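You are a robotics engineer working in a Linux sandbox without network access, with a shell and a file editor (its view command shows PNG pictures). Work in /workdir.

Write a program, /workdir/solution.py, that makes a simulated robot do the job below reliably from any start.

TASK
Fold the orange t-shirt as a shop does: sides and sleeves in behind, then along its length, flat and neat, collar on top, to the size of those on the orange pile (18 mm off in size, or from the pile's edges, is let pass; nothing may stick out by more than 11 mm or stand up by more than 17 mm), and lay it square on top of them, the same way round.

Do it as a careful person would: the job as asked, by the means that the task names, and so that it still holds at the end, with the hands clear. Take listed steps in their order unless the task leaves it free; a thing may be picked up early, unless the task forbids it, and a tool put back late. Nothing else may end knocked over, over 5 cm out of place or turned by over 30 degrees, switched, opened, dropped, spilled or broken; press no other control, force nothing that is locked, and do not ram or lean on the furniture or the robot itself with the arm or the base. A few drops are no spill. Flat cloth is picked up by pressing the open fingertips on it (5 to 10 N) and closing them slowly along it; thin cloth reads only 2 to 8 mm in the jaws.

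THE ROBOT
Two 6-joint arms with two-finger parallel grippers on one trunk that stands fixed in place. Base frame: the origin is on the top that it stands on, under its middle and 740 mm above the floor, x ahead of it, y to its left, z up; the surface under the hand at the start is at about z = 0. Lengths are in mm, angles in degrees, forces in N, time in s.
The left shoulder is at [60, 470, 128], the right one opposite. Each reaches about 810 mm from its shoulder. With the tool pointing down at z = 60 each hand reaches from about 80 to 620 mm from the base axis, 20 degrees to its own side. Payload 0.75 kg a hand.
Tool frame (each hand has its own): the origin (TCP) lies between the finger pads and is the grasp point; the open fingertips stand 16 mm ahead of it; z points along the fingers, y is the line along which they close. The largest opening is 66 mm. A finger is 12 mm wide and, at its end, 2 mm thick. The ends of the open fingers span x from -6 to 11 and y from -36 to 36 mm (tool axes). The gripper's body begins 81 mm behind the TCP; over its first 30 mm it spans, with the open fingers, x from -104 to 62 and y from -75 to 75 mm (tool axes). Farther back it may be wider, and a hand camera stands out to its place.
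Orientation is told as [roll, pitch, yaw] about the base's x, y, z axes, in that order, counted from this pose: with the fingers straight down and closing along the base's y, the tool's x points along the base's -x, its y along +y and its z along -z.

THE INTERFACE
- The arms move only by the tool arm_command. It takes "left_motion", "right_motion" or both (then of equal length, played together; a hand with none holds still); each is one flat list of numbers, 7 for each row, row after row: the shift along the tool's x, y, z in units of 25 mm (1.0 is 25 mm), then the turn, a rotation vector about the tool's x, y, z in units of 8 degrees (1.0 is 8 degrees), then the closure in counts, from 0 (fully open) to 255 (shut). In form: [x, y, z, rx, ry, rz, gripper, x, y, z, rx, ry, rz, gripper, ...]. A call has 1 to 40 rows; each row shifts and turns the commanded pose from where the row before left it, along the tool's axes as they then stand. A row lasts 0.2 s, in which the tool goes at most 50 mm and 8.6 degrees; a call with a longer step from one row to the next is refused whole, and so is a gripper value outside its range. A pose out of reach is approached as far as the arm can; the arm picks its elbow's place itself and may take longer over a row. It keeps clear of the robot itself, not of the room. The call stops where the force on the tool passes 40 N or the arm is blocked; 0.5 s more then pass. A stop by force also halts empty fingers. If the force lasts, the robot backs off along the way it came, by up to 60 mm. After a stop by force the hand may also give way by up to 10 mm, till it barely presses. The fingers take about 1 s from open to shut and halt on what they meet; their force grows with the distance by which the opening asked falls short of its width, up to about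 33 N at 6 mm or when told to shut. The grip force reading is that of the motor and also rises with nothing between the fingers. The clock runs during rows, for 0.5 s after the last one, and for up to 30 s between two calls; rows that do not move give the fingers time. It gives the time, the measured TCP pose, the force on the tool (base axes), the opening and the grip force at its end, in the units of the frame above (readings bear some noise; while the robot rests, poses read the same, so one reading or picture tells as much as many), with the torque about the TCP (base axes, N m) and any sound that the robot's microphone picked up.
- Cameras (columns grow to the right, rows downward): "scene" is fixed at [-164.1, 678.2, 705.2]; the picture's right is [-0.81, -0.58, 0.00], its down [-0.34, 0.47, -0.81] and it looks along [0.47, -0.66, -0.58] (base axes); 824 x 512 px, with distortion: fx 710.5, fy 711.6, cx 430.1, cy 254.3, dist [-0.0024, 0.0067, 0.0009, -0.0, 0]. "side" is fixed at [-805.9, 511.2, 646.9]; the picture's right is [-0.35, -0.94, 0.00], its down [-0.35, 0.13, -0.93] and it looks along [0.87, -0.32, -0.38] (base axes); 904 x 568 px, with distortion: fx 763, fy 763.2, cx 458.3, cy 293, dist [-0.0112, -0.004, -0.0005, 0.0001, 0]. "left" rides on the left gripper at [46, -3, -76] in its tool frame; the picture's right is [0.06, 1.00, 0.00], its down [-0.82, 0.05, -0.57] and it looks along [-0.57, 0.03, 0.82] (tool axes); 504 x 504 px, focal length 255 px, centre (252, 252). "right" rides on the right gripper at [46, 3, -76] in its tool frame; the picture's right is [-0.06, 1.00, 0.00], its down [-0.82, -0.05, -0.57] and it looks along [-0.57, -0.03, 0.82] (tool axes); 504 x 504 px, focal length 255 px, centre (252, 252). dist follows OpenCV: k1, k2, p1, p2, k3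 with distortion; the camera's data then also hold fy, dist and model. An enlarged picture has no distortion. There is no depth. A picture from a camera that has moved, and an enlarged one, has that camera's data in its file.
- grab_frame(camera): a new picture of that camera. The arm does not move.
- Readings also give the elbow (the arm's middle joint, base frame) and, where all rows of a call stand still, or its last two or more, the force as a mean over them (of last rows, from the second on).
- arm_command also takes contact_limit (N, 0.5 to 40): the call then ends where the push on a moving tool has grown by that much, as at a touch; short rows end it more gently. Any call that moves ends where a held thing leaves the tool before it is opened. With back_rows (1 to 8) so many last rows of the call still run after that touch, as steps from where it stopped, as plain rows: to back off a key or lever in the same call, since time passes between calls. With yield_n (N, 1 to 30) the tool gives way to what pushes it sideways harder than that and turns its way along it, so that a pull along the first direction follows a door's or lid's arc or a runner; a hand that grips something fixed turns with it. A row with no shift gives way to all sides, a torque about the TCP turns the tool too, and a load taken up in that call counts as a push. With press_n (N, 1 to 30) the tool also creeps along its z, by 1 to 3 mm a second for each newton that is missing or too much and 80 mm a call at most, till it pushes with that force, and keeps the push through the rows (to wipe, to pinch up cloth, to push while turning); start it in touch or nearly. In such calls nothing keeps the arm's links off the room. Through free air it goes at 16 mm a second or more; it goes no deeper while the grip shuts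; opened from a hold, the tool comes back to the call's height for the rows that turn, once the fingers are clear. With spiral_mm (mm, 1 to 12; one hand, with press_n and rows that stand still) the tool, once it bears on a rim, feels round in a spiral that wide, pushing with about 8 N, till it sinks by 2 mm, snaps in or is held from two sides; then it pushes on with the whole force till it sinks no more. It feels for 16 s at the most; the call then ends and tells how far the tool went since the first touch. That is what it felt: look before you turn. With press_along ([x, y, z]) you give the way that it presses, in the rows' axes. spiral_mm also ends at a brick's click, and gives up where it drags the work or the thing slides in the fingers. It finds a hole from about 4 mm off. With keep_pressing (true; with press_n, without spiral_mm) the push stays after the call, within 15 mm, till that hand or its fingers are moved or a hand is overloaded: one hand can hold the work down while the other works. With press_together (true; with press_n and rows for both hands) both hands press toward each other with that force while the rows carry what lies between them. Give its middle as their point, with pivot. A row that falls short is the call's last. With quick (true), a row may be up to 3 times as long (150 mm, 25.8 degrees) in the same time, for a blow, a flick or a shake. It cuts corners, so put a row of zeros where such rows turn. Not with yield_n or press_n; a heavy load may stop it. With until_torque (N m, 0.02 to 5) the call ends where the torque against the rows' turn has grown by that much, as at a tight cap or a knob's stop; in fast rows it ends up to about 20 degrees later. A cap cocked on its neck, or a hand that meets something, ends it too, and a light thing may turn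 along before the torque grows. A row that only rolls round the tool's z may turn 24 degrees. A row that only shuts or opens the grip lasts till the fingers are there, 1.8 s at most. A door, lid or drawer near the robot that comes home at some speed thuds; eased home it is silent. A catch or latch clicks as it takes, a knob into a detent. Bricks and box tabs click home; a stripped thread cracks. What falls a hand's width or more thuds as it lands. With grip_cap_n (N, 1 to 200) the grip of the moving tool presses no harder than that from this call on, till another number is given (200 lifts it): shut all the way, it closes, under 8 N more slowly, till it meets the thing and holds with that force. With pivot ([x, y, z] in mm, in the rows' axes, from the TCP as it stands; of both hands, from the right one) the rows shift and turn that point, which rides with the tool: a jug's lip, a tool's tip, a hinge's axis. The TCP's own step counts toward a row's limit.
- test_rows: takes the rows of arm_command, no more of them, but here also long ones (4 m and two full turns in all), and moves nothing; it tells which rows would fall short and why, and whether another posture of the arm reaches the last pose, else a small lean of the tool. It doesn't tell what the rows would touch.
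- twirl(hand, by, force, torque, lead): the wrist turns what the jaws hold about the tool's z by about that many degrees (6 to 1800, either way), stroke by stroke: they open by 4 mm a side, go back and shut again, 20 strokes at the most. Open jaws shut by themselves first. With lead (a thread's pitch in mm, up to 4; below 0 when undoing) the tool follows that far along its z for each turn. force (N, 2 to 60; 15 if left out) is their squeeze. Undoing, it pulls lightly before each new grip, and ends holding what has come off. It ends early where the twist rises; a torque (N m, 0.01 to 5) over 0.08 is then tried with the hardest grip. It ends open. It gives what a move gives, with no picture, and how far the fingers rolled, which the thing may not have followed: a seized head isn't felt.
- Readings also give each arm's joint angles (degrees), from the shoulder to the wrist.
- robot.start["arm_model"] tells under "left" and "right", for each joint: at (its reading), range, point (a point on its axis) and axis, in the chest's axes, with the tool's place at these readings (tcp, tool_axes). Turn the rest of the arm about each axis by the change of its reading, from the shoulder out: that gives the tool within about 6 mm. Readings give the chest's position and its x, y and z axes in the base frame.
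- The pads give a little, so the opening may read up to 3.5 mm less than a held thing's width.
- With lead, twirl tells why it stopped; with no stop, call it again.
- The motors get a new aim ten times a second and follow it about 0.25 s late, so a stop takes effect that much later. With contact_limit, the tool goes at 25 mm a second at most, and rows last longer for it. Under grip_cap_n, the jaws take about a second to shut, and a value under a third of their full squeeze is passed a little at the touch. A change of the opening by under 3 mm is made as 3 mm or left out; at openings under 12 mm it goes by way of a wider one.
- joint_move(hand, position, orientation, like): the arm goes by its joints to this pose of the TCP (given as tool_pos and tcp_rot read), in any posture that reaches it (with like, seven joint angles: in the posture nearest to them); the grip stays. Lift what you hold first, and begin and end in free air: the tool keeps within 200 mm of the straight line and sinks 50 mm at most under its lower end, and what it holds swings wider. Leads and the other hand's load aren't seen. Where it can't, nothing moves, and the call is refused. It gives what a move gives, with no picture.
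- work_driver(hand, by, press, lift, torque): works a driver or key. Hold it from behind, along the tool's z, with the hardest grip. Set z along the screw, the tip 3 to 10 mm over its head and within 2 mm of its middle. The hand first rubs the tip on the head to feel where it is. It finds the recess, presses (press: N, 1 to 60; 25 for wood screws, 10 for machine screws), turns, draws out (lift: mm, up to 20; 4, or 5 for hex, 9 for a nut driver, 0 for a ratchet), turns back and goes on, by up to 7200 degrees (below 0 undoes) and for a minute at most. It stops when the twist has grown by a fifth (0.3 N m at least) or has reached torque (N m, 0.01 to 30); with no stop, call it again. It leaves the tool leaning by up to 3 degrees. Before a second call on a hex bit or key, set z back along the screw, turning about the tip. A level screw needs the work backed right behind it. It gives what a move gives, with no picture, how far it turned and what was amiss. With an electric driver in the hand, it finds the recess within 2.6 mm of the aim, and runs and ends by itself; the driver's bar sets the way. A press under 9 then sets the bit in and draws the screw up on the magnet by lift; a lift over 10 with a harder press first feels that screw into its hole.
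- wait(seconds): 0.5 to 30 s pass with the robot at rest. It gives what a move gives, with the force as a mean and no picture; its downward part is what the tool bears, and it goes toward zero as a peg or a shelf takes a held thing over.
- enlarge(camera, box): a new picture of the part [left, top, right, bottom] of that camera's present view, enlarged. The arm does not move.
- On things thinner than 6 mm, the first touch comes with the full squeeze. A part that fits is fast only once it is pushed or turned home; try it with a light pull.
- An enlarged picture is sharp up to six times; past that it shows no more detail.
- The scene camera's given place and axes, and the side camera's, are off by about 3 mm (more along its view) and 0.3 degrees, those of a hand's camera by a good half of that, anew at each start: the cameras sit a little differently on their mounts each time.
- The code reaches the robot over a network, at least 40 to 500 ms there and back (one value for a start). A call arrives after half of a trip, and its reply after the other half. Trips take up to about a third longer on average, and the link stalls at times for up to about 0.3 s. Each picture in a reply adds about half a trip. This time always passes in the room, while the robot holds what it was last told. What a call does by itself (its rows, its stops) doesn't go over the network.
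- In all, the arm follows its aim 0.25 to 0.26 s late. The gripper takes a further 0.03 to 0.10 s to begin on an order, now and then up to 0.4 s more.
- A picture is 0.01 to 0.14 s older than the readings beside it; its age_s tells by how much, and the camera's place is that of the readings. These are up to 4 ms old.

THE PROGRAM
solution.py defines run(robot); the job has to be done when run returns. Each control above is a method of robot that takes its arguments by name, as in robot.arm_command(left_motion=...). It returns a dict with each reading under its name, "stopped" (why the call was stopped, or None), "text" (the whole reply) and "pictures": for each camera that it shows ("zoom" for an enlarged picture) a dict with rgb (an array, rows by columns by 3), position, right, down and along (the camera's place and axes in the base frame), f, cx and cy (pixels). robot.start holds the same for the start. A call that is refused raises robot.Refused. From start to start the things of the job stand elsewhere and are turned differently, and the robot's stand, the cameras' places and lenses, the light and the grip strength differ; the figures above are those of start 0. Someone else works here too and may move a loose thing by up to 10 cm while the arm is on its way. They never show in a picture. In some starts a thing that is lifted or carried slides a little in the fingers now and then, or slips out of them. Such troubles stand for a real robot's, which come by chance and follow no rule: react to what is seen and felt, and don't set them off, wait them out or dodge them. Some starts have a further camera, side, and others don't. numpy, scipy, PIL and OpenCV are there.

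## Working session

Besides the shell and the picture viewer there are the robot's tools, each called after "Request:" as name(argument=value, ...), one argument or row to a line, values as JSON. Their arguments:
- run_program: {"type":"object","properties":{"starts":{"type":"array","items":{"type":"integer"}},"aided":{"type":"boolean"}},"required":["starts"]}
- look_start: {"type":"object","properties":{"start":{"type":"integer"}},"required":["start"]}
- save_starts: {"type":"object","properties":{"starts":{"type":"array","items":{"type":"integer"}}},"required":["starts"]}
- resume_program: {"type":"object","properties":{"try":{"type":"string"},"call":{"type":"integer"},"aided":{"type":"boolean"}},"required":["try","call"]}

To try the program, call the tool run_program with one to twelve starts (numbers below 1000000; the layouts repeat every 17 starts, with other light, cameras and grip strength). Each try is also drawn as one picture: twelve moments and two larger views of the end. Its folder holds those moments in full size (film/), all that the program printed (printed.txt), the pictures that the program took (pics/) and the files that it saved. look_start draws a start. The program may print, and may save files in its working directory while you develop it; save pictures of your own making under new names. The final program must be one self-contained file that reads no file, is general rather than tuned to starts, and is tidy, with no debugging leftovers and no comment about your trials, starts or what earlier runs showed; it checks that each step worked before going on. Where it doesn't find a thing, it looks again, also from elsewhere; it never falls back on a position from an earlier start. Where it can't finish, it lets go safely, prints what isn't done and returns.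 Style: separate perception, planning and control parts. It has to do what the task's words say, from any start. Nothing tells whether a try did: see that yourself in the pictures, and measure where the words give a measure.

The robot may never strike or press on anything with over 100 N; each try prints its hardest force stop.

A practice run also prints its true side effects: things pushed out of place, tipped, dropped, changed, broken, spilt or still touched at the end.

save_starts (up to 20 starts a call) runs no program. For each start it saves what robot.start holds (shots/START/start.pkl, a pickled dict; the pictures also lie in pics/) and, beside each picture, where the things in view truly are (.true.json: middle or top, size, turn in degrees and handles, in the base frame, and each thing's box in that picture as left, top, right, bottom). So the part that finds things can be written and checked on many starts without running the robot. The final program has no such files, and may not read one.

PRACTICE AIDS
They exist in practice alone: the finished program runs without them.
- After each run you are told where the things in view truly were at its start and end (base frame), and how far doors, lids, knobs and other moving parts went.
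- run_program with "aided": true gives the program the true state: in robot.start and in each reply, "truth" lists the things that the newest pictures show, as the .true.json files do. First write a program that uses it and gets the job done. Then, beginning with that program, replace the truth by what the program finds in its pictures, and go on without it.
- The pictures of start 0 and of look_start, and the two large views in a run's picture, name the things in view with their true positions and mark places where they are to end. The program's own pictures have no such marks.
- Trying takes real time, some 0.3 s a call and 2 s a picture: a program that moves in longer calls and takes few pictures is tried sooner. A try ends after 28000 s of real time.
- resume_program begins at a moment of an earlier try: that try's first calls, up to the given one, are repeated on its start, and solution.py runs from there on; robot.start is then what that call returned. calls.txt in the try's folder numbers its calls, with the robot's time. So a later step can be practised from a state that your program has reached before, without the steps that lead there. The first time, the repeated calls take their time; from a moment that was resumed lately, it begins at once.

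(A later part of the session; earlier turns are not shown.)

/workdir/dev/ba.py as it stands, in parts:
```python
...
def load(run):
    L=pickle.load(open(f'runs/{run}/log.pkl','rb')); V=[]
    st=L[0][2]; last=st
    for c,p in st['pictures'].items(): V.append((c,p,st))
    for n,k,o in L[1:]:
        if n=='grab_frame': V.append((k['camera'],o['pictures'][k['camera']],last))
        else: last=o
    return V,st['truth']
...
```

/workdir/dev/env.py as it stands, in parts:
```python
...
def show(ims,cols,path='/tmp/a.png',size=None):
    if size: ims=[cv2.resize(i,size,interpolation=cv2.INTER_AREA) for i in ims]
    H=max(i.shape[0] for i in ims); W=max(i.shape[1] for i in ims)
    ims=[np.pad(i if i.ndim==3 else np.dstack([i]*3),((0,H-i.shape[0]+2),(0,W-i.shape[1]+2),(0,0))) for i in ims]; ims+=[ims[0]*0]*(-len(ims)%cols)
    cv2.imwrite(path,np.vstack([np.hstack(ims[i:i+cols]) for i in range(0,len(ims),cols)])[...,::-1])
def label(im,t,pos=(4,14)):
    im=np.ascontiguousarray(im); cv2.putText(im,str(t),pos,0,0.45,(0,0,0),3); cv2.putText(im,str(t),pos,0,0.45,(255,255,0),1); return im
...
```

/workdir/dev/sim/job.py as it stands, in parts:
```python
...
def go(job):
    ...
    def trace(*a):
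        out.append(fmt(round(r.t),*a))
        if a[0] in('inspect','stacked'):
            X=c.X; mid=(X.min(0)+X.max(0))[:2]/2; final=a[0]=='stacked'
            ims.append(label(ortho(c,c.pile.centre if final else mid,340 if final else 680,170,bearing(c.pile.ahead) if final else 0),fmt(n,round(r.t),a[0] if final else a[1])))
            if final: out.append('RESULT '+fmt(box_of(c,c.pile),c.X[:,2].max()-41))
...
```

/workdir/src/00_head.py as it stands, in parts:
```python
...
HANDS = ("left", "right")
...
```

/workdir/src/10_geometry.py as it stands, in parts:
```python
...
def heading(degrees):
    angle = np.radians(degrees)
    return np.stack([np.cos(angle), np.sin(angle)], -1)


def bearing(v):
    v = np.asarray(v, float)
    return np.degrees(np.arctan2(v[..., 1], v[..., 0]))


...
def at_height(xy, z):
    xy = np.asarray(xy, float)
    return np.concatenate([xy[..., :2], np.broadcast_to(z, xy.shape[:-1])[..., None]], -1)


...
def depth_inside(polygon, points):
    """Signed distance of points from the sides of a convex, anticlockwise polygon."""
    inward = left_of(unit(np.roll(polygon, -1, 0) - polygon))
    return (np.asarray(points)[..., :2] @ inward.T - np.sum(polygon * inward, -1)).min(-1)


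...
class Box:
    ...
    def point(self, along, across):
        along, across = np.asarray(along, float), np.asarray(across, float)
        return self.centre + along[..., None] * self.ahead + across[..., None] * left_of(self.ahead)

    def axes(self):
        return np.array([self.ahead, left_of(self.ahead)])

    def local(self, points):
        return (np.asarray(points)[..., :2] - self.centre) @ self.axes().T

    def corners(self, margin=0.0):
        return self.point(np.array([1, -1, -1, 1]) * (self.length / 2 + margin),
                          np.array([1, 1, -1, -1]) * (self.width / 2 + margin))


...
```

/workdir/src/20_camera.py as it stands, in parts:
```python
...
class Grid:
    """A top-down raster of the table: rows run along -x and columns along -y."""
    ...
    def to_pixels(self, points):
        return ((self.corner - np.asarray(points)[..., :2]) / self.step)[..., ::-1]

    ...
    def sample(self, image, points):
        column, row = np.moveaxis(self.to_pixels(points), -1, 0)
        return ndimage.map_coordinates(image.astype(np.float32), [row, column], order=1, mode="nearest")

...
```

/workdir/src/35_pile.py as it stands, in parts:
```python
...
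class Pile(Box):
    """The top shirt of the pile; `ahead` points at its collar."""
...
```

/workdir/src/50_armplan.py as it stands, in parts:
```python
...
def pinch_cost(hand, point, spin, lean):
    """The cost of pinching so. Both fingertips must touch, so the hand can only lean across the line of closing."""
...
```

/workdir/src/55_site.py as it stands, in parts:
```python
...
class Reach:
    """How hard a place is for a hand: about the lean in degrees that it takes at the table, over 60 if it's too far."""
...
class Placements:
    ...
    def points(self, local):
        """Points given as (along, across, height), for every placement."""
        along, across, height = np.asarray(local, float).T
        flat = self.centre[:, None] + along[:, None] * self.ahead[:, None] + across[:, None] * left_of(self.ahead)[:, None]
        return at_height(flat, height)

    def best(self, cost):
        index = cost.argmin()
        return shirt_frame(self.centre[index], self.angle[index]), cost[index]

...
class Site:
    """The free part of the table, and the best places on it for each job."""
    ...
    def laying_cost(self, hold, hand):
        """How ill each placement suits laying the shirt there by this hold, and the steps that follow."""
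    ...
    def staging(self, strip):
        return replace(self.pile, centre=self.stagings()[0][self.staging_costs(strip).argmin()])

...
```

```bash
cd /workdir; cat src/50_armplan.py src/70_rig.py
```

```text
# =============================================================================
# Planning: arm motions
# =============================================================================

# Spheres (x, y, z, radius) that cover a hand, in its tool frame.
HAND_SPHERES = np.array([(0, 0, -50, 32), (0, 50, -98, 30), (0, -50, -98, 30), (-74, 0, -112, 33),
                         (32, 0, -100, 30), (0, 0, -145, 45), (0, 0, -200, 45)], float)
ARM_RADII = np.r_[HAND_SPHERES[:, 3], [42.0] * 4]
# Spheres that cover the camera post between the arms and the arms' feet.
STAND_SPHERES = np.array([(0, 0, 10, 52), (0, 0, 70, 45)] + [(-0.2 * (z - 70), 0, z, 30) for z in range(120, 760, 40)]
                         + [(60, side * 470, z, radius) for side in (1, -1) for z, radius in ((-30, 115), (80, 75), (160, 55))],
                         float)
AWKWARD, IMPOSSIBLE = 200.0, 1e4             # the costs of a path near the arms' limits, and of one beyond them
TILT_STEP = 7.5
TILTS = TILT_STEP * np.stack(np.mgrid[-18:19, -18:19], -1)


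def hand_spheres(tcp, axes):
    return tcp[..., None, :] + HAND_SPHERES[:, :3] @ np.swapaxes(axes, -1, -2)


def sphere_gap(centres, radii, other_centres, other_radii):
    gaps = norm(centres[..., :, None, :] - other_centres[..., None, :, :]) - radii[:, None] - other_radii
    return gaps.min((-1, -2))


def clearance(tcp, axes, floor=0.0):
    """The gap between a hand's body and the table or the robot's stand."""
    centres = hand_spheres(tcp, axes)
    stand = sphere_gap(centres, HAND_SPHERES[:, 3], STAND_SPHERES[:, :3], STAND_SPHERES[:, 3])
    return np.minimum(stand, (centres[..., 1:, 2] - HAND_SPHERES[1:, 3]).min(-1) - floor)


def arm_spheres(hand, tcp, axes):
    """The middles of the spheres that cover a hand and its forearm."""
    elbow, wrist = arm_points(hand, inverse(hand, tcp, axes))[:2]
    forearm = wrist[..., None, :] + np.array([[0.2], [0.45], [0.7], [0.95]]) * (elbow - wrist)[..., None, :]
    return np.concatenate([hand_spheres(tcp, axes), forearm], -2)


def arms_gap(first, second):
    return sphere_gap(first, ARM_RADII, second, ARM_RADII)


def leaned(tilt, spin):
    """Tool axes: turned by `spin` about the vertical, then the fingers swung towards the `tilt` vector."""
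    tilt = np.asarray(tilt, float)
    swing = from_rotvec(at_height(-left_of(tilt), 0.0).reshape(-1, 3)).reshape(tilt.shape[:-1] + (3, 3))
    return swing @ turn(2, spin) @ TOOL_DOWN


def tilt_and_spin(axes):
    pointing = axes[:, 2]
    tilt = unit(pointing[:2]) * np.degrees(np.arccos(np.clip(-pointing[2], -1, 1)))
    return tilt, bearing(-(TOOL_DOWN @ leaned(tilt, 0.0).T @ axes)[:2, 0])


@dataclass
class Path:
    """Tool poses, close enough together to be joined by straight steps."""
    tcp: np.ndarray
    axes: np.ndarray

    def __add__(self, other):
        return Path(np.concatenate([self.tcp, other.tcp]), np.concatenate([self.axes, other.axes]))

    def at(self, index):
        """The poses at fractional indices."""
        low = np.clip(np.floor(index).astype(int), 0, len(self.tcp) - 2)
        part = (index - low)[:, None]
        twist = to_rotvec(np.swapaxes(self.axes[low], 1, 2) @ self.axes[low + 1])
        return Path(self.tcp[low] * (1 - part) + self.tcp[low + 1] * part, self.axes[low] @ from_rotvec(twist * part))

    def stretched(self, count):
        return self.at(np.linspace(0, len(self.tcp) - 1, count))

    def effort(self, speed, turning):
        """The rows that each step takes at these limits."""
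        twist = to_rotvec(np.swapaxes(self.axes[:-1], 1, 2) @ self.axes[1:])
        return np.maximum(norm(np.diff(self.tcp, axis=0)) / speed, norm(twist) / turning)


def straight_path(*poses):
    return Path(np.array([pose[0] for pose in poses]), np.array([pose[1] for pose in poses]))


def wrist_reach(joints):
    """How far the wrist is out from the shoulder's upright axis."""
    return (UPPER_ARM * np.sin(np.radians(joints[..., 1] + ARM_KINK))
            + FOREARM * np.sin(np.radians(joints[..., 1] + joints[..., 2])))


def free_path(hand, start, goal, floor=70.0):
    """A move through the air by the joints, raised where it would dip or graze the stand."""
    share = np.linspace(0.0, 1.0, 31)[:, None]
    first, last = inverse(hand, *start), inverse(hand, *goal)
    lowest = min(floor, start[0][2], goal[0][2]) - 2.0
    wanted = min(15.0, clearance(*start) - 1, clearance(*goal) - 1)
    best = None
    for draw_in in (0.0, 10.0, 20.0, 30.0, 45.0):
        joints = first + (last - first) * share + np.sin(np.pi * share) * [0, -draw_in, 0.4 * draw_in, 0, 0, 0]
        path = Path(*forward(hand, joints))
        slack = min(path.tcp[:, 2].min() - lowest, clearance(path.tcp, path.axes).min() - wanted,
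                    wrist_reach(joints).min() - 60.0)
        if best is None or slack > best[0]:
            best = slack, path
        if slack >= 0:
            break
    return best[1]


def carry_path(hand, tips, spins, first_tilt, wish=np.zeros(2), partner=None):
    """Tool poses that put the fingertips along `tips`, leaning no more than reach and room demand.

    Returns the path and its cost, which is above IMPOSSIBLE where some pose can't be had.
    """
    count = len(tips)
    spins = np.broadcast_to(spins, (count,))
    axes = leaned(TILTS, 0.0) @ (TOOL_DOWN @ turn(2, spins) @ TOOL_DOWN)[:, None, None]
    tcp = tips[:, None, None] - TIP * axes[..., 2]
    slack = joint_slack(inverse(hand, tcp, axes))
    wish = np.broadcast_to(wish, (count, 2))
    cost = (norm(TILTS - wish[:, None, None]) / 45.0) ** 2 + 0.02 * np.maximum(10 - slack, 0) ** 2 + IMPOSSIBLE * (slack < 0)
    able = slack >= 0
    gap = np.zeros(slack.shape)
    gap[able] = clearance(tcp[able], axes[able])
    if partner is not None:
        others = arm_spheres(OTHER[hand], partner.tcp, partner.axes)[np.nonzero(able)[0]]
        gap[able] = np.minimum(gap[able], arms_gap(arm_spheres(hand, tcp[able], axes[able]), others) - 10)
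    cost += 0.02 * np.maximum(18 - gap, 0) ** 2 + IMPOSSIBLE * (gap < 0)
    cost[0] = 100.0 * norm(TILTS - first_tilt) ** 2
    cost[0] -= cost[0].min()
    near = np.mgrid[-2:3, -2:3]
    penalty = 0.12 * (near ** 2).sum(0) ** 1.5
    for k in range(1, count):
        cost[k] += ndimage.grey_erosion(cost[k - 1], structure=-penalty, mode="constant", cval=1e9)
    cell = np.array(np.unravel_index(cost[-1].argmin(), TILTS.shape[:2]))
    total, chosen = cost[-1].min(), [TILTS[tuple(cell)]]
    for k in range(count - 2, -1, -1):
        around = np.pad(cost[k], 2, constant_values=1e9)[cell[0]:cell[0] + 5, cell[1]:cell[1] + 5] + penalty
        cell = cell + np.unravel_index(around.argmin(), (5, 5)) - 2
        chosen.append(TILTS[tuple(cell)])
    tilts = ndimage.gaussian_filter1d(np.array(chosen[::-1]), 1.0, axis=0, mode="nearest")
    tilts[0] = first_tilt
    axes = leaned(tilts, spins)
    return Path(tips - TIP * axes[..., 2], axes), total


def pinch_cost(hand, point, spin, lean):
    """The cost of pinching so. Both fingertips must touch, so the hand can only lean across the line of closing."""
    axes = leaned(heading(spin) * lean[..., None], spin)
    tcp = point - TIP * axes[..., 2]
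    joints = inverse(hand, tcp, axes)
    slack = np.minimum(joint_slack(joints), joint_slack(inverse(hand, tcp + 50 * UP, axes)))
    gap = np.zeros(slack.shape)
    gap[slack > 0] = clearance(tcp[slack > 0], np.broadcast_to(axes, tcp.shape + (3,))[slack > 0], np.min(point[..., 2]))
    cost = ((lean / 25.0) ** 2 + (joints[..., 5] / 120.0) ** 2
            + 0.02 * np.maximum(10 - slack, 0) ** 2 + 0.01 * np.maximum(18 - gap, 0) ** 2)
    return np.where(gap < 4, np.inf, cost)


@dataclass
class Pinch:
    """A place to pinch, and the bearing along which the fingers should close, give or take `leeway`."""
    point: np.ndarray
    closing: float
    leeway: float = 60.0

    def options(self, hand, most=40):
        """Ways to set both fingertips down there, as arrays of costs, tilts and spins: one set for each way round the hand."""
        off, lean = (part.ravel() for part in np.meshgrid(
            np.linspace(-self.leeway, self.leeway, 2 * int(np.ceil(self.leeway / 7.5)) + 1), np.arange(-60.0, 61.0, TILT_STEP / 2)))
        sets = []
        for flip in (0.0, 180.0):
            spin = wrap(self.closing - 90.0 + off + flip)
            cost = pinch_cost(hand, self.point, spin, lean) + (off / min(self.leeway, 30.0)) ** 2
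            best = np.argsort(cost)[:min(np.isfinite(cost).sum(), most)]
            if len(best):
                sets.append((cost[best], heading(spin[best]) * lean[best, None], spin[best]))
        return sorted(sets, key=lambda option: option[0][0])

    def cost(self, hand):
        return min([costs[0] for costs, _, _ in self.options(hand)], default=np.inf)


def pinch_pairs(pinches):
    """Postures in which both hands make their pinches clear of each other, as (cost, tilt and spin by hand), the best first."""
    pairs = []
    for sets in itertools.product(*(pinches[hand].options(hand, 80) for hand in HANDS)):
        spheres = []
        for hand, (_, tilts, spins) in zip(HANDS, sets):
            axes = leaned(tilts, spins)
            spheres.append(arm_spheres(hand, pinches[hand].point - TIP * axes[..., 2], axes))
        gap = arms_gap(spheres[0][:, None], spheres[1])
        cost = sets[0][0][:, None] + sets[1][0] + 0.02 * np.maximum(32.0 - gap, 0) ** 2 + IMPOSSIBLE * (gap < 13.0)
        best = np.unravel_index(cost.argmin(), cost.shape)
        pairs.append((cost.min(), {hand: (tilts[k], spins[k]) for hand, (_, tilts, spins), k in zip(HANDS, sets, best)}))
    return sorted(pairs, key=lambda option: option[0])


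def plan_carry(routes, postures, turns=0.0, wish=np.zeros(2)):
    """Paths for one or both hands along their fingertip routes, and the cost of them.

    `postures` gives each hand's first tilt and spin; `turns` is how far the cloth has turned at each point.
    Hands that are close together point their fingers at each other, which keeps their bodies apart.
    """
    best = None, np.inf
    for order in itertools.permutations(routes):
        paths, total, partner = {}, 0.0, None
        for hand in order:
            (tilt, spin), found = postures[hand], (None, np.inf)
            across = (routes.get(OTHER[hand], routes[hand]) - routes[hand])[:, :2]
            inward = unit(across) * np.maximum(210.0 - norm(across), 0)[:, None] / 4.5
            for share in (1.0, 0.5, 0.0):
                twist = (1 - share) * np.abs(turns).max()
                if share == 1.0 or (twist > 0 and found[1] > AWKWARD):
                    path, effort = carry_path(hand, routes[hand], spin + share * turns, tilt, wish + inward, partner)
                    found = min(found, (path, twist + effort), key=lambda option: option[1])
            partner = paths[hand] = found[0]
            total += found[1]
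        if total < best[1]:
            best = paths, total
        if best[1] < AWKWARD / 2:
            break
    return best


def plan_pinch_and_carry(pinches, routes, turns, wish):
    """The same from two pinches that are still to be made."""
    best = None, np.inf
    for cost, postures in pinch_pairs(pinches):
        if cost < min(best[1], AWKWARD) and best[1] > AWKWARD / 5:
            paths, effort = plan_carry(routes, postures, turns, wish)
            best = min(best, (paths, cost + effort), key=lambda option: option[1])
    return best


class Lookouts:
    """A stock of arm postures from which a hand's camera looks down on the table."""

    def __init__(self, calibration):
        self.stock = {}
        random = np.random.default_rng(0)
        for hand in HANDS:
            joints = random.uniform([-72, -28, 26, -60, 25, -160], [72, 55, 140, 60, 118, 160], (120000, 6))
            _, wrist, tcp, axes = arm_points(hand, joints)
            keep = ((tcp[:, 0] > 120) & (tcp[:, 0] < 520) & (tcp[:, 2] > 170) & (axes[:, 2, 2] < -0.4)
                    & (SIDE[hand] * tcp[:, 1] > 120) & (SIDE[hand] * tcp[:, 1] < 460) & (SIDE[hand] * wrist[:, 1] > 120)
                    & (wrist_reach(joints) > 140))
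            joints, tcp, axes = joints[keep][:7000], tcp[keep][:7000], axes[keep][:7000]
            keep = clearance(tcp, axes) > 40
            self.stock[hand] = (joints[keep],) + calibration.camera_on_tool(hand, tcp[keep], axes[keep])

    def quality(self, hand, points):
        """How well each posture sees each point: 0 is not at all, 1 is from straight above."""
        _, position, axes = self.stock[hand]
        sight = points - position[:, None]
        local = sight @ axes
        pixels = np.clip(local[..., :2] / np.maximum(local[..., 2:], 1.0) * 255.0 + 252.0, 0, 503).astype(int)
        window = cv2.erode(HAND_WINDOW, np.ones((13, 13), np.uint8))
        distance = norm(sight)
        return window[pixels[..., 1], pixels[..., 0]] * (0.5 - 0.5 * sight[..., 2] / distance) * (1 - distance / 5000)

    def choose(self, hand, points, seen, now, avoid=()):
        """The posture that adds most to what is `seen` of the points, and what is seen with it."""
        joints, quality = self.stock[hand][0], self.quality(hand, points)
        gain = np.maximum(quality, seen).mean(1) + 0.15 * quality.mean(1) - 1.5e-4 * np.abs(joints - now).max(1)
        for other in avoid:
            gain -= 0.3 * np.exp(-(norm((joints - other) * [1.5, 1.5, 1, 1.5, 1, 0.5]) / 50.0) ** 2)
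        best = gain.argmax()
        return joints[best], np.maximum(quality[best], seen)


# =============================================================================
# Control
# =============================================================================

OPEN, SHUT = 0, 255
FULL_OPENING = 66.0


def closure_for(opening):
    return int(round(255 * (1 - opening / FULL_OPENING)))


class Rig:
    """The two arms and the cameras, in true (calibrated) coordinates."""

    def __init__(self, robot):
        self.robot = robot
        self.reading = robot.start
        self.calibration = Calibration(robot.start)
        self.aim = {hand: read_pose(robot.start, hand) for hand in HANDS}
        self.closure = {hand: closure_for(min(self.gap(hand), FULL_OPENING)) for hand in HANDS}

    def gap(self, hand):
        return self.reading[hand + "_finger_gap"]

    def lift(self, hand):
        """The upward force on a hand."""
        return self.reading[hand + "_wrist_force"][2]

    def joints(self, hand):
        return inverse(hand, *read_pose(self.reading, hand)) + self.calibration.joint_offsets(hand)

    def pose(self, hand):
        return forward(hand, self.joints(hand))

    def target(self, hand):
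        """The pose that the hand was last told to take."""
        return forward(hand, inverse(hand, *self.aim[hand]) + self.calibration.joint_offsets(hand))

    def tip(self, hand):
        tcp, axes = self.pose(hand)
        return tcp + TIP * axes[:, 2]

    def look(self, camera):
        return View(camera, self.robot.grab_frame(camera=camera)["pictures"][camera], self.calibration)

    def zoom(self, camera, box):
        reply = self.robot.enlarge(camera=camera, box=[int(edge) for edge in box])
        return View(camera, reply["pictures"]["zoom"], self.calibration)

    def send(self, rows, **options):
        """Play rows (shift, turn and closure for each hand); returns whether all of them were done."""
        motions = {hand + "_motion": np.round(np.asarray(part, float) / [25, 25, 25, 8, 8, 8, 1], 5).ravel().tolist()
                   for hand, part in rows.items()}
        self.reading = self.robot.arm_command(**motions, **options)
        done = not self.reading["stopped"] and "out of reach" not in self.reading["text"]
        for hand, part in rows.items():
            tcp, axes = self.aim[hand]
            for row in np.asarray(part, float):
                tcp, axes = tcp + axes @ row[:3], axes @ from_rotvec(row[3:6])
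            self.closure[hand] = int(part[-1][6])
            self.aim[hand] = (tcp, axes) if done and "press_n" not in options else read_pose(self.reading, hand)
        return done

    def follow(self, paths, speed=45.0, turning=8.0, closure=None, rest=0, **options):
        """Move the hands together along their paths, at most `speed` mm and `turning` degrees a row."""
        count = max(len(path.tcp) for path in paths.values())
        paths = {hand: path.stretched(count) for hand, path in paths.items()}
        effort = np.max([path.effort(speed, turning) for path in paths.values()], 0)
        effort = np.r_[0.0, np.cumsum(effort + 1e-6)]
        steps = np.ones(int(np.ceil(effort[-1] + 0.8 * (effort[-1] > 1.2))))
        steps[[0, -1]] = 0.6
        index = np.interp(np.cumsum(steps) / steps.sum() * effort[-1], effort, np.arange(count))
        rows = {}
        for hand, path in paths.items():
            told = self._as_told(hand, path.at(np.r_[index, [count - 1.0] * rest]))
            grip = np.full(len(told), (closure or {}).get(hand, self.closure[hand]))
            rows[hand] = np.column_stack([told, grip])
        longest = max(max(norm(part[:, :3]).max() / 50.0, norm(part[:, 3:6]).max() / 8.6) for part in rows.values())
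        if longest > 0.995:
            options["quick"] = True
        return all(self.send({hand: part[first:first + 40] for hand, part in rows.items()}, **options)
                   for first in range(0, len(index) + rest, 40))

    def _as_told(self, hand, path):
        """The steps, in the tool's own axes, that make the true hand pass through these poses."""
        joints = nearest_joints(hand, path.tcp, path.axes) - self.calibration.joint_offsets(hand)
        joints = nearest_joints(hand, *forward(hand, joints))
        told = straight_path(self.aim[hand]) + Path(*forward(hand, joints))
        before = np.swapaxes(told.axes[:-1], 1, 2)
        return np.column_stack([np.einsum("nij,nj->ni", before, np.diff(told.tcp, axis=0)),
                                to_rotvec(before @ told.axes[1:])])

    def travel(self, goals, closure=None, rest=0):
        """Move empty hands through the air to these poses, one after the other if they would meet."""
        paths = {hand: free_path(hand, self.target(hand), goal, floor=110.0) for hand, goal in goals.items()}
        turns = [list(paths)]
        if len(paths) == 2:
            spheres = {hand: arm_spheres(hand, path.tcp, path.axes) for hand, path in paths.items()}
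            if arms_gap(*spheres.values())[3:-3].min() < 5.0:
                first = max(paths, key=lambda hand: min(arms_gap(spheres[hand], spheres[OTHER[hand]][0]).min(),
                                                        arms_gap(spheres[hand][-1], spheres[OTHER[hand]]).min()))
                turns = [[first], [OTHER[first]]]
        return all([self.follow({hand: paths[hand] for hand in hands}, speed=70.0, turning=16.0, closure=closure, rest=rest)
                    for hands in turns])

    def shift(self, shifts, **options):
        """Move the hands by these vectors without turning them."""
        paths = {}
        for hand, vector in shifts.items():
            tcp, axes = self.target(hand)
            paths[hand] = straight_path((tcp, axes), (tcp + vector, axes))
        return self.follow(paths, **options)

    def fingers(self, closures, rows=4):
        """Open or shut the fingers over so many rows, in which the hands all but stand still."""
        steps = np.tile([0.0, 0.0, -0.15, 0.0, 0.0, 0.0], (rows + 1, 1))
        share = np.minimum(np.arange(1, rows + 2) / rows, 1.0)
        return self.send({hand: np.column_stack([steps, np.round(self.closure[hand] + share * (goal - self.closure[hand]))])
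                          for hand, goal in closures.items()})
```

```bash
cd /workdir; cat dev/rec.py dev/build.sh dev/variants.py dev/zoom.py dev/tops.py dev/env.py dev/sim/lab.py; ls runs | tail -30; ls shots | wc -l; ls shots | sort -n | tr '\n' ' '
```

```text
# ---- development recorder ----
import pickle as _pickle, time as _time, traceback as _tb
class Recorder:
    def __init__(s,robot):
        s._r=robot; s.start=robot.start; s.Refused=robot.Refused; s.log=[('start',{},s._slim(robot.start))]; s.truth=robot.start.get('truth'); s.f=open('trace.txt','w'); s.t=0; s.t0=_time.time(); s.extra={}
    def _slim(s,o):
        o=dict(o); o['pictures']={c:{**p,'rgb':cv2.imencode('.png',p['rgb'])[1].tobytes()} for c,p in o.get('pictures',{}).items()}; return o
    def note(s,*a):
        t=' '.join(str(np.round(x,1).tolist()) if isinstance(x,(np.ndarray,float)) else str(x) for x in a); s.f.write(f'# {t}\n'); s.f.flush(); s.log.append(('note',{},t))
    def __getattr__(s,name):
        def call(**k):
            t=_time.time(); o=getattr(s._r,name)(**k); dt=_time.time()-t
            s.log.append((name,k,s._slim(o))); s.truth=o.get('truth') or s.truth
            n=sum(1 for e in s.log if e[0] not in('note','start'))
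            if 'left_tool_pos' in o:
                hs=[h for h in HANDS if h+'_motion' in k] or HANDS
                odd=[l for l in o['text'].split('\n') if not l.startswith(('time_s','left_','right_','chest','left joints','right joints'))]
                s.f.write(f"{n} {name} rows={len(k.get(hs[0]+'_motion',[]))//7} t={o['time_s']} real={dt:.0f} { {a:b for a,b in k.items() if 'motion' not in a} } "+' '.join(f"{h[0]}:{o[h+'_tool_pos']} F{o[h+'_wrist_force']} g{o[h+'_finger_gap']}" for h in hs)+(f" STOP {o['stopped']}" if o['stopped'] else '')+(' '+str(odd) if odd else '')+'\n')
            else: s.f.write(f"{n} {name} {k} real={dt:.0f}\n")
            s.f.flush(); return o
        return call
    def shirt(s):
        return [t for t in s.truth if t['name']=='orange t-shirt'][0]
    def close(s):
        _pickle.dump((s.log,s.extra),open('log.pkl','wb')); print('real',round(_time.time()-s.t0))
def run(robot):
    rec=Recorder(robot)
    try: experiment(rec)
    except Exception: print(_tb.format_exc()[-900:])
    finally: rec.close()
#!/bin/bash
cd /workdir; cat src/*.py "$@" > solution.py; python3 -c "
import ast;ast.parse(open('solution.py').read())"; date
# usage: variants.py "{start: dict}" -> prints the table keyed by the scene camera's place
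import sys,pickle,numpy as np
out={}
for s,v in eval(sys.argv[1]).items():
    st=pickle.load(open(f'/workdir/shots/{s}/start.pkl','rb'))
    out[round(float(np.sum(np.array(st['pictures']['scene']['position'])*[1,7,31])),1)]=v
print('VARIANTS=',out)
# usage: zoom.py SIZE_MM PX run:call ...   top views centred on the shirt
exec(open('/workdir/dev/tops.py').read().split("if __name__")[0])
size,px=float(sys.argv[1]),int(sys.argv[2]); ims=[]; cache={}
for a in sys.argv[3:]:
    run,calls=a.split(':')
    if '_' not in run: run=sorted(glob.glob('/workdir/runs/*'))[-1].split('/')[-1][:3]+'_start'+run
    if run not in cache: cache[run]=inspections(run)
    for i in cache[run]:
        if str(i['call']) in calls.split(',') or i['tag'] in calls.split(','):
            t=[t for t in i['truth'] or [] if t['name']=='orange t-shirt']
            final=i['tag'] in('final','onpile')
            c=i['pile'].centre if final else TopView(i['views'],pile=i['pile']); 
            if not final: P=c.grid.points()[c.mask]; c=(P.min(0)+P.max(0))/2
            g=Grid(c-size/2,c+size/2,size/px); im=TopView(i['views'],g,z=50. if final else 8.).rgb
            im=np.clip(im*(200/np.percentile(im[...,0],90)),0,255).astype('u1')
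            if t:
                for p,col in zip(t[0]['own_corners']+[t[0]['neck']],[(0,0,255)]*2+[(0,200,0)]*2+[(255,0,255)]): cv2.circle(im,tuple(g.to_pixels(np.array(p)).round().astype(int).tolist()),3,col,-1)
            if final: cv2.polylines(im,[g.to_pixels(i['pile'].corners()).round().astype(np.int32)],True,(0,255,255),1)
            ims.append(label(im,f"{run.split('start')[1]} {i['call']} {i['tag']} z{t[0]['top_z'] if t else ''}"))
show(ims,max(1,min(len(ims),1560//(px+3))))
# usage: tops.py run-glob... : sheets of the top views at each inspect
exec(open('/workdir/dev/sheet.py').read())
def inspections(run):
    L,X=loadlog(run); c=Calibration(L[0][2])
    if 'cal' in X: c.values=X['cal']
    pile=Pile(**X['pile']) if 'pile' in X else None
    views=[]; out=[]; n=0; truth=None
    for name,k,o in L[1:]:
        if name!='note':
            n+=1
            if name in('grab_frame','enlarge'): views.append(View(k['camera'],list(o['pictures'].values())[0],c)); truth=o.get('truth')
        elif o.startswith(('inspect','tail')):
            w=o.split(); m=int(w[-1]); out.append(dict(call=n,tag=w[-2],views=views[-m:],truth=truth,pile=pile))
    return out
def draw(i,lo=(0,-400),hi=(760,400),scale=1.0,withpile=False):
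    top=TopView(i['views'],pile=None if withpile else i['pile']); im=top.rgb.copy()
    t=[t for t in i['truth'] or [] if t['name']=='orange t-shirt']
    if t:
        for p,col in zip(t[0]['own_corners']+[t[0]['neck']],[(0,0,255)]*2+[(0,200,0)]*2+[(255,0,255)]):
            cv2.circle(im,tuple(top.grid.to_pixels(np.array(p)).round().astype(int).tolist()),4,col,-1)
    im=crop(im,top.grid,lo,hi)
    return cv2.resize(im,None,fx=scale,fy=scale,interpolation=cv2.INTER_AREA)
if __name__=='__main__':
    rows=[]
    for run in sys.argv[2:]:
        I=[i for i in inspections(run) if i['tag']!='tail']
        rows.append([label(draw(i,lo=(-20,-400),hi=(740,400),scale=float(sys.argv[1])),f"{run.split('start')[1]} {i['call']} {i['tag']}") for i in I])
    n=min(max(map(len,rows)),int(1560/(rows[0][0].shape[1]+2))); show([r[k] if k<len(r) else r[0]*0 for r in rows for k in range(-(-len(r)//n)*n)],n)
import glob,pickle,sys,time,os,json
for _f in sorted(glob.glob('/workdir/src/*.py')): exec(compile(open(_f).read(),_f,'exec'))
np.set_printoptions(precision=1,suppress=True,linewidth=200)
def show(ims,cols,path='/tmp/a.png',size=None):
    if size: ims=[cv2.resize(i,size,interpolation=cv2.INTER_AREA) for i in ims]
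    H=max(i.shape[0] for i in ims); W=max(i.shape[1] for i in ims)
    ims=[np.pad(i if i.ndim==3 else np.dstack([i]*3),((0,H-i.shape[0]+2),(0,W-i.shape[1]+2),(0,0))) for i in ims]; ims+=[ims[0]*0]*(-len(ims)%cols)
    cv2.imwrite(path,np.vstack([np.hstack(ims[i:i+cols]) for i in range(0,len(ims),cols)])[...,::-1])
def label(im,t,pos=(4,14)):
    im=np.ascontiguousarray(im); cv2.putText(im,str(t),pos,0,0.45,(0,0,0),3); cv2.putText(im,str(t),pos,0,0.45,(255,255,0),1); return im
def loadlog(run):
    d=glob.glob(f'/workdir/runs/{run}')[0]
    L,X=pickle.load(open(d+'/log.pkl','rb'))
    for n,k,o in L:
        if n!='note':
            for p in o['pictures'].values(): p['rgb']=cv2.imdecode(np.frombuffer(p['rgb'],'u1'),1)
    return L,X
exec(open('/workdir/dev/sim/cloth.py').read())
import multiprocessing as mp
ENS=[dict(c=11,mu_self=1.,mu_table=.8,thick=2.6),dict(c=9,stick=.04,mu_self=1.,mu_table=.8,thick=2.6),dict(c=14,stick=.03,mu_self=.7,mu_table=.6,thick=2.4),dict(c=11,h=12.5,stick=.06,mu_self=1.2,mu_table=1.,thick=3.)]
def pmap(f,jobs):
    with mp.get_context('fork').Pool(2) as p: return p.map(f,jobs,1)
def down(closing,tilt=(0,0)): return leaned(np.array(tilt,float),closing-90.)
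def P3(*a): return np.array(a,float)
def box_of(c,frame=None):
    L=c.X[:,:2] if frame is None else frame.local(c.X); return np.r_[L.min(0),L.max(0)][[0,2,1,3]]
def fmt(*a): return ' '.join(str(np.round(x).astype(int).tolist()).replace(' ','') if isinstance(x,(np.ndarray,float,np.floating)) else str(x) for x in a)
def side_fold(c,s,H,inward,w=(96,100),taut=4,extra=0,opening=33.):
    c.pinch({'left':(P3(207,s*w[0],0),down(90)),'right':(P3(-232,s*w[1],0),down(90))},opening)
    c.move({h:[p[0],p[0]+[k*taut,-s*inward,H],p[0]+[k*taut,s*extra,14]] for (h,p),k in zip(c.pose.items(),(1,-1))}); c.release()
def strip(k):
    f=f'/tmp/strip{k}.pkl'
    if not os.path.exists(f):
        c=Cloth(**ENS[k]); side_fold(c,1,390,400); side_fold(c,-1,165,160); pickle.dump(c,open(f,'wb'))
    return pickle.load(open(f,'rb'))
009_start58
009_start60
009_start61
009_start66
009_start75
009_start77
009_start78
009_start83
010_start0
011_start1
012_start0
012_start1
012_start12
012_start13
012_start14
012_start3
012_start4
012_start41
012_start43
012_start5
012_start6
012_start8
013_start0
013_start12
013_start13
013_start14
013_start3
013_start4
013_start43
013_start6
29
0 1 2 3 4 5 6 7 8 9 10 11 12 13 14 15 16 41 43 44 49 58 60 61 66 75 77 78 83 
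```

```bash
cd /workdir; export OMP_NUM_THREADS=1; time VAR="dict(first_allow=6.,second_allow=6.)" timeout 560 python3 dev/sim/job.py heap 0 1 3 5 2>&1 | cut -c1-600; cat /tmp/p.py
```

```text
exec(open('/workdir/dev/env.py').read())
W=pickle.load(open('/workdir/dev/worlds.pkl','rb')); V=dict(relay=3.); reach=Reach(); ims=[]
g=Grid((-120,-620),(800,620),4.)
for s in range(17):
    t=time.time(); table,pc,pa,heap=W[s]; pile=Pile(np.array(pc,float),heading(pa) if np.ndim(pa)==0 else np.array(pa),244.,215.,41.); site=Site(table,pile,reach); P=site.placements
    im=np.where((depth_inside(table,g.points())>0)[...,None],(150,150,150),(60,60,60)).astype('u1'); im[g.sample(site.to_stand,site.grid.to_table(site.grid.to_pixels(g.points())))*0+site.grid.sample(site.to_stand,g.points())<0]=0
    poly=lambda p,c,t=1:cv2.polylines(im,[g.to_pixels(p).round().astype(np.int32)],True,c,t)
    poly(pile.corners(),(255,120,0),2)
    sl=[round(site.laying_cost(BY_SLEEVES,h).min()) for h in HANDS]; hm=[P.best(site.laying_cost(BY_HEM,h)) for h in HANDS]
    sd=[(P.best(site.laying_cost(BY_SIDE[k],h)),k,h) for k in(1,-1) for h in HANDS]; (f,c),k,h=min(sd,key=lambda o:o[0][1])
    strip=replace(f,width=215.); G=site.staging(strip); poly(strip.corners(),(0,255,0),2); poly(G.corners(),(255,255,0),2)
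    for (fr,_),col in zip(hm,((0,0,255),(255,0,255))): poly(fr.point(*PATTERN_POLYGON.T),col)
    ims.append(label(im,s))
    print(s,'sleeve',sl,'hem',[(round(c),round(float(bearing(f.ahead)))) for f,c in hm],'side',[round(o[0][1]) for o in sd],'strip',f.centre,round(float(bearing(f.ahead))),'stage',pile.local(G.centre).round(),round(site.staging_costs(strip).min(),1),round(site.stagings()[1][0],1),round(time.time()-t))
show(ims,5)
real	9m20.011s
user	0m0.317s
sys	0m0.067s
```

```bash
cd /workdir; pkill -f job.py; export OMP_NUM_THREADS=1; sed -i "s|        out.append(fmt(round(r.t),\*a))|        out.append(fmt(round(r.t),*a)); open(f'/tmp/job{n}.txt','w').write('\\\\n'.join(out))|" dev/sim/job.py; grep -n "out.append(fmt(round" dev/sim/job.py; (VAR="dict(first_allow=6.,second_allow=6.,time=260.)" timeout 500 python3 dev/sim/job.py heap 0 1 > /tmp/h.out 2>&1 &) ; sleep 150; cat /tmp/h.out; cut -c1-200 /tmp/job0.txt | tail -40; echo; cut -c1-200 /tmp/job1.txt | tail -30
```

```text
18:        out.append(fmt(round(r.t),*a)); open(f'/tmp/job{n}.txt','w').write('\n'.join(out))

22 calib 100
22 pile [116,-217] -23 242 215 40
22 seen   None  
22 options []
31 pinched right [0,3,-2] 8 [-16,21] 6
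31 draw right [242,48] -53 36


22 calib 100
22 pile [524,236] 149 247 213 40
22 seen   None  
22 options []
29 pinched left [1,-2,-2] 5 [-4,6] 8
29 draw left [242,-32] 75 28
39 tail 1
39 trouble the cloth's end isn't seen
```

```bash
cd /workdir; ls dev/old; grep -n "def draw_out" -A32 dev/old/80_job.py | head -90
```

```text
00_head.py
10_geometry.py
20_camera.py
30_map.py
35_pile.py
40_shirt.py
45_folded.py
50_armplan.py
52_routes.py
55_site.py
57_moves.py
70_rig.py
75_skills.py
80_job.py
70:    def draw_out(self, hand):
71-        """Let the cloth hang from one hand, draw it out on the table and pinch its far end with the other."""
72-        line = self.site.for_drawing_out(hand)
73-        tip, start = self.hands.start_of(hand)
74-        end = at_height(line.point(490.0, 0.0), 75.0)
75-        routes, _ = laying_routes({hand: tip}, {hand: end}, line.ahead, 555.0, run_up=-65.0)
76-        turns = ease(np.linspace(0, 1.6, len(routes[hand]))) * wrap(bearing(end - SHOULDER[hand]) - start[0][2]) * 0.7
77-        paths, cost = plan_carry(routes, {hand: start}, turns)
78-        trace("draw", hand, line.centre, bearing(line.ahead), cost)
79-        self.hands.carry(paths, speed=48.0)
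80-        other = OTHER[hand]
81-        views = self.hands.look_at(spots_around(line.point(np.arange(0, 200, 40.0), 0.0), 90.0), hands=[other])
82-        top = TopView(views, pile=self.pile); trace("tail", len(views)); truth()
83-        if top.mask.sum() < 500:
84-            raise Trouble("the cloth's end isn't seen")
85-        outline = Outline.of(top)
86-        sharp, pointing = outline.sharpness()
87-        k = (norm(outline.points - self.rig.tip(hand)[:2]) + 0.15 * sharp - 1000 * ~outline.real).argmax()
88-        self.pinch_alone(other, top, self.tip_pinch(top, outline.points[k], pointing[k]))
89-
90-    def shake_out(self):
91-        """Find two far corners of the cloth by letting it hang, and lay it out by them; returns where it lies."""
92-        outline = Outline.of(self.top)
93-        sharp, pointing = outline.sharpness()
94-        score = 0.5 * sharp + norm(outline.points - outline.points.mean(0)) - 1000 * ~outline.real
95-        options = []
96-        for k in np.nonzero(score == ndimage.maximum_filter1d(score, 15, mode="wrap"))[0]:
97-            pinch = self.tip_pinch(self.top, outline.points[k], pointing[k])
98-            crowd = self.site.crowding(pinch.point[None], 45.0, 25.0)
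99-            options += [(score[k] - 6 * pinch.cost(hand) - 15 * crowd, hand, pinch) for hand in HANDS]
100-        _, hand, pinch = max(options, key=lambda option: option[0])
101-        self.pinch_alone(hand, self.top, pinch)
102-        self.draw_out(hand)
```

```bash
cd /workdir; pkill -f job.py; export OMP_NUM_THREADS=1; cat > /tmp/p2.py <<'E'
exec(open('/workdir/dev/env.py').read())
W=pickle.load(open('/workdir/dev/worlds.pkl','rb')); V=dict(relay=3.); reach=Reach(); ims=[]
g=Grid((-120,-620),(800,620),4.)
for s in range(17):
    t=time.time(); table,pc,pa,heap=W[s]; pile=Pile(np.array(pc,float),heading(pa) if np.ndim(pa)==0 else np.array(pa),244.,215.,41.); site=Site(table,pile,reach); P=site.placements
    im=np.where((depth_inside(table,g.points())>0)[...,None],(150,150,150),(60,60,60)).astype('u1'); im[site.grid.sample(site.to_stand,g.points())<0]=0
    poly=lambda p,c,t=1:cv2.polylines(im,[g.to_pixels(p).round().astype(np.int32)],True,c,t)
    sd=[(P.best(site.laying_cost(BY_SIDE[k],h)),k,h) for k in(1,-1) for h in HANDS]; (f,c),k,h=min(sd,key=lambda o:o[0][1])
    strip=replace(f,width=215.); G=site.staging(strip)
    sh=np.mgrid[-420:421:15.0,-420:421:15.0].reshape(2,-1).T; C=pile.point(*sh.T)
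    d=pile.local(G.centre); ok=[]
    for a in (0,1):
        way=-np.sign(d[a]+1e-6)*pile.axes()[a]; tips=at_height(C-way*([122,107][a]+6),0.)
        cost=np.min([pinch_cost(h,tips,np.full(len(C),bearing(way)+90.*(1-fl)),np.full(len(C),fl*le))-(le/25)**2 for h in HANDS for fl in(1,-1) for le in(15.,22.,30.,40.,50.)],0); ok.append(cost<5)
    for c,a,b in zip(C,*ok):
        if a or b: cv2.circle(im,tuple(g.to_pixels(c).round().astype(int).tolist()),1,(255,255,255) if a and b else (255,0,0) if a else (0,0,255),-1)
    poly(pile.corners(),(255,120,0),2); poly(strip.corners(),(0,255,0),2); poly(G.corners(),(255,255,0),2); poly(np.array([G.centre,pile.centre]),(0,0,0),2)
    ims.append(label(im,s)); print(s,d.round(),end='; ')
show(ims,5)
E
python3 /tmp/p2.py
```

```text
0 [  0. 135.]; 1 [ 0. 90.]; 2 [135.  -0.]; 3 [-45. 180.]; 4 [-240.   90.]; 5 [ 0. 60.]; 6 [-45. 210.]; 7 [-225.  165.]; 8 [ 0. 90.]; 9 [ 60. 210.]; 10 [  0. 225.]; 11 [0. 0.]; 12 [-300.  135.]; 13 [0. 0.]; 14 [-285.  195.]; 15 [ 15. 270.]; 16 [-120.  180.]; 
```

View /tmp/a.png

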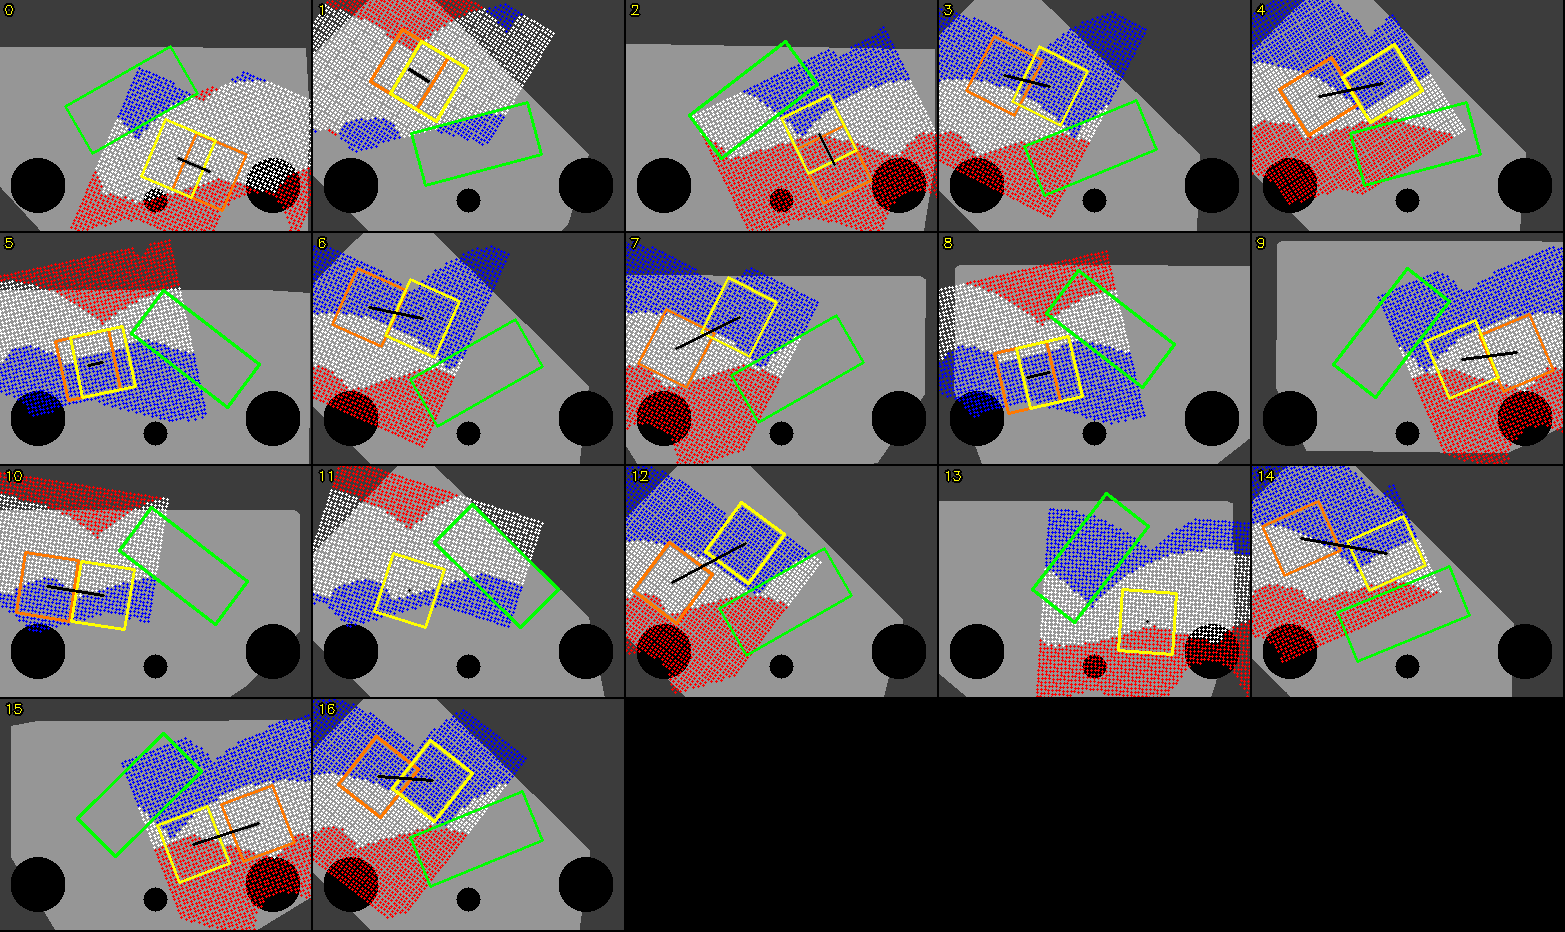

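```bash
cd /workdir; cat dev/e7.py; grep -h "^#" runs/013_start*/trace.txt | grep -i -A3 "corner" | cut -c1-220 | head -40
```

```text
def experiment(rec):
    global trace, truth, V
    trace=rec.note; truth=lambda:0
    key=round(float(np.sum(np.array(rec.start['pictures']['scene']['position'])*[1,7,31])),1)
    V=VARIANTS[key]; rig=Rig(rec); rig.calibration.values=np.array(V['cal']); hands=Handler(rig); known={}
    def note(T):
        for t in T or []:
            if t['name'].startswith('folded'): known[t['centre'][2]>20]=Box(np.array(t['centre'][:2]),heading(t['yaw']+90.),244.,215.)
    note(rec.start['truth'])
    def look(hand):
        hands.look_at(spots_around([known[True].centre],150.,30.),hands=[hand]); note(rec.truth)
    def along(box,shift,angle,count=13):
        s=np.linspace(0,1,count); return box.centre+s[:,None]*shift, bearing(box.ahead)+angle*s
    for test in V['tests']:
        hand=test['hand']
        if len(known)<2: look(hand)
        top,low=known[True],known[False]; shift=np.array(test['shift'],float)@top.axes(); angle=test.get('angle',0.)
        if test['kind']=='drag':
            C,A=along(top,shift,angle); tips=at_height(placed(np.array([test.get('grip',(0,0))],float),C,A)[:,0],41.); leans=np.arange(-45,46,3.75); best=(np.inf,)
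            for first in np.arange(0,360,15.):
                spins=first+A-A[0]; c=pinch_cost(hand,tips[:,None],spins[:,None]+0*leans,leans+0*spins[:,None])
                if c.min(1).max()<best[0]: best=c.min(1).max(),spins,ndimage.gaussian_filter1d(leans[c.argmin(1)],1.,mode='nearest')
            if len(best)<2: print('no way',test); continue
            axes=leaned(heading(best[1])*best[2][:,None],best[1]); path=Path(tips-TIP*axes[...,2],axes)
            hands.PRESS=test['press']; f=hands.press({hand:(path.tcp[0],path.axes[0])},66.); depth=rig.target(hand)[0][2]-path.tcp[0,2]
            rig.follow({hand:Path(path.tcp+depth*UP,path.axes)},speed=22.,turning=6.,**({'press_n':test['n']} if test.get('n') else {})); info=(f,rig.lift(hand),hands.aim_error(hand,(path.tcp[-1],path.axes[-1])))
            rig.shift({hand:60*UP},speed=25.)
        else:
            C,A=along(low,shift,angle); f=unit(np.array(test['shift'],float)); r=-86.**2*np.radians(angle)/norm(shift)*left_of(f)
            half=np.array([122.,107.5]); run=(half+np.sign(f)*r)/np.maximum(abs(f),1e-6); k=run.argmin(); contact=r-f*run[k]; n=np.eye(2)[k]*np.sign(f[k])
            if test.get('corner'): n=np.sign(f)/np.sqrt(2); contact=-half*np.sign(f)+33*n
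            tips=at_height(placed((contact-8*n)[None],C,A)[:,0],test['z']); way=A+bearing(n); best=(np.inf,)
            back=tips[0]-at_height(heading(way[0])*30,0.); tips=np.vstack([back,tips]); way=np.r_[way[0],way]
            for flip in(0,180):
                c=pinch_cost(hand,tips*[1,1,0],way+flip,np.full(len(way),test['lean']*(1-flip/90.))).max()
                if c<best[0]: best=c,leaned(heading(way)*test['lean'],way+flip)
            if len(best)<2: print('no way',test); continue
            path=Path(tips-TIP*best[1][...,2],best[1])
            rig.travel({hand:(path.tcp[0]+70*UP,path.axes[0]),OTHER[hand]:parked(OTHER[hand])},closure={hand:OPEN})
            rig.follow({hand:straight_path(rig.target(hand),(path.tcp[0],path.axes[0]))},speed=25.); e=hands.aim_error(hand,(path.tcp[0],path.axes[0]))
            rig.follow({hand:Path(path.tcp+e*UP,path.axes)},speed=test.get('speed',20.),turning=6.); info=(e,contact,hands.aim_error(hand,(path.tcp[-1],path.axes[-1])))
            end=rig.target(hand); out=end[0]-at_height(heading(way[-1])*20,0.); rig.follow({hand:straight_path(end,(out,end[1]),(out+70*UP,end[1]))},speed=25.)
        look(hand)
        moved=[np.r_[top.axes()@(known[k].centre-b.centre),wrap(bearing(known[k].ahead)-bearing(b.ahead))].round().tolist() for k,b in((True,top),(False,low))]
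        print({k:v for k,v in test.items() if k!='hand'},'top/low',moved); trace('test',*info)
```

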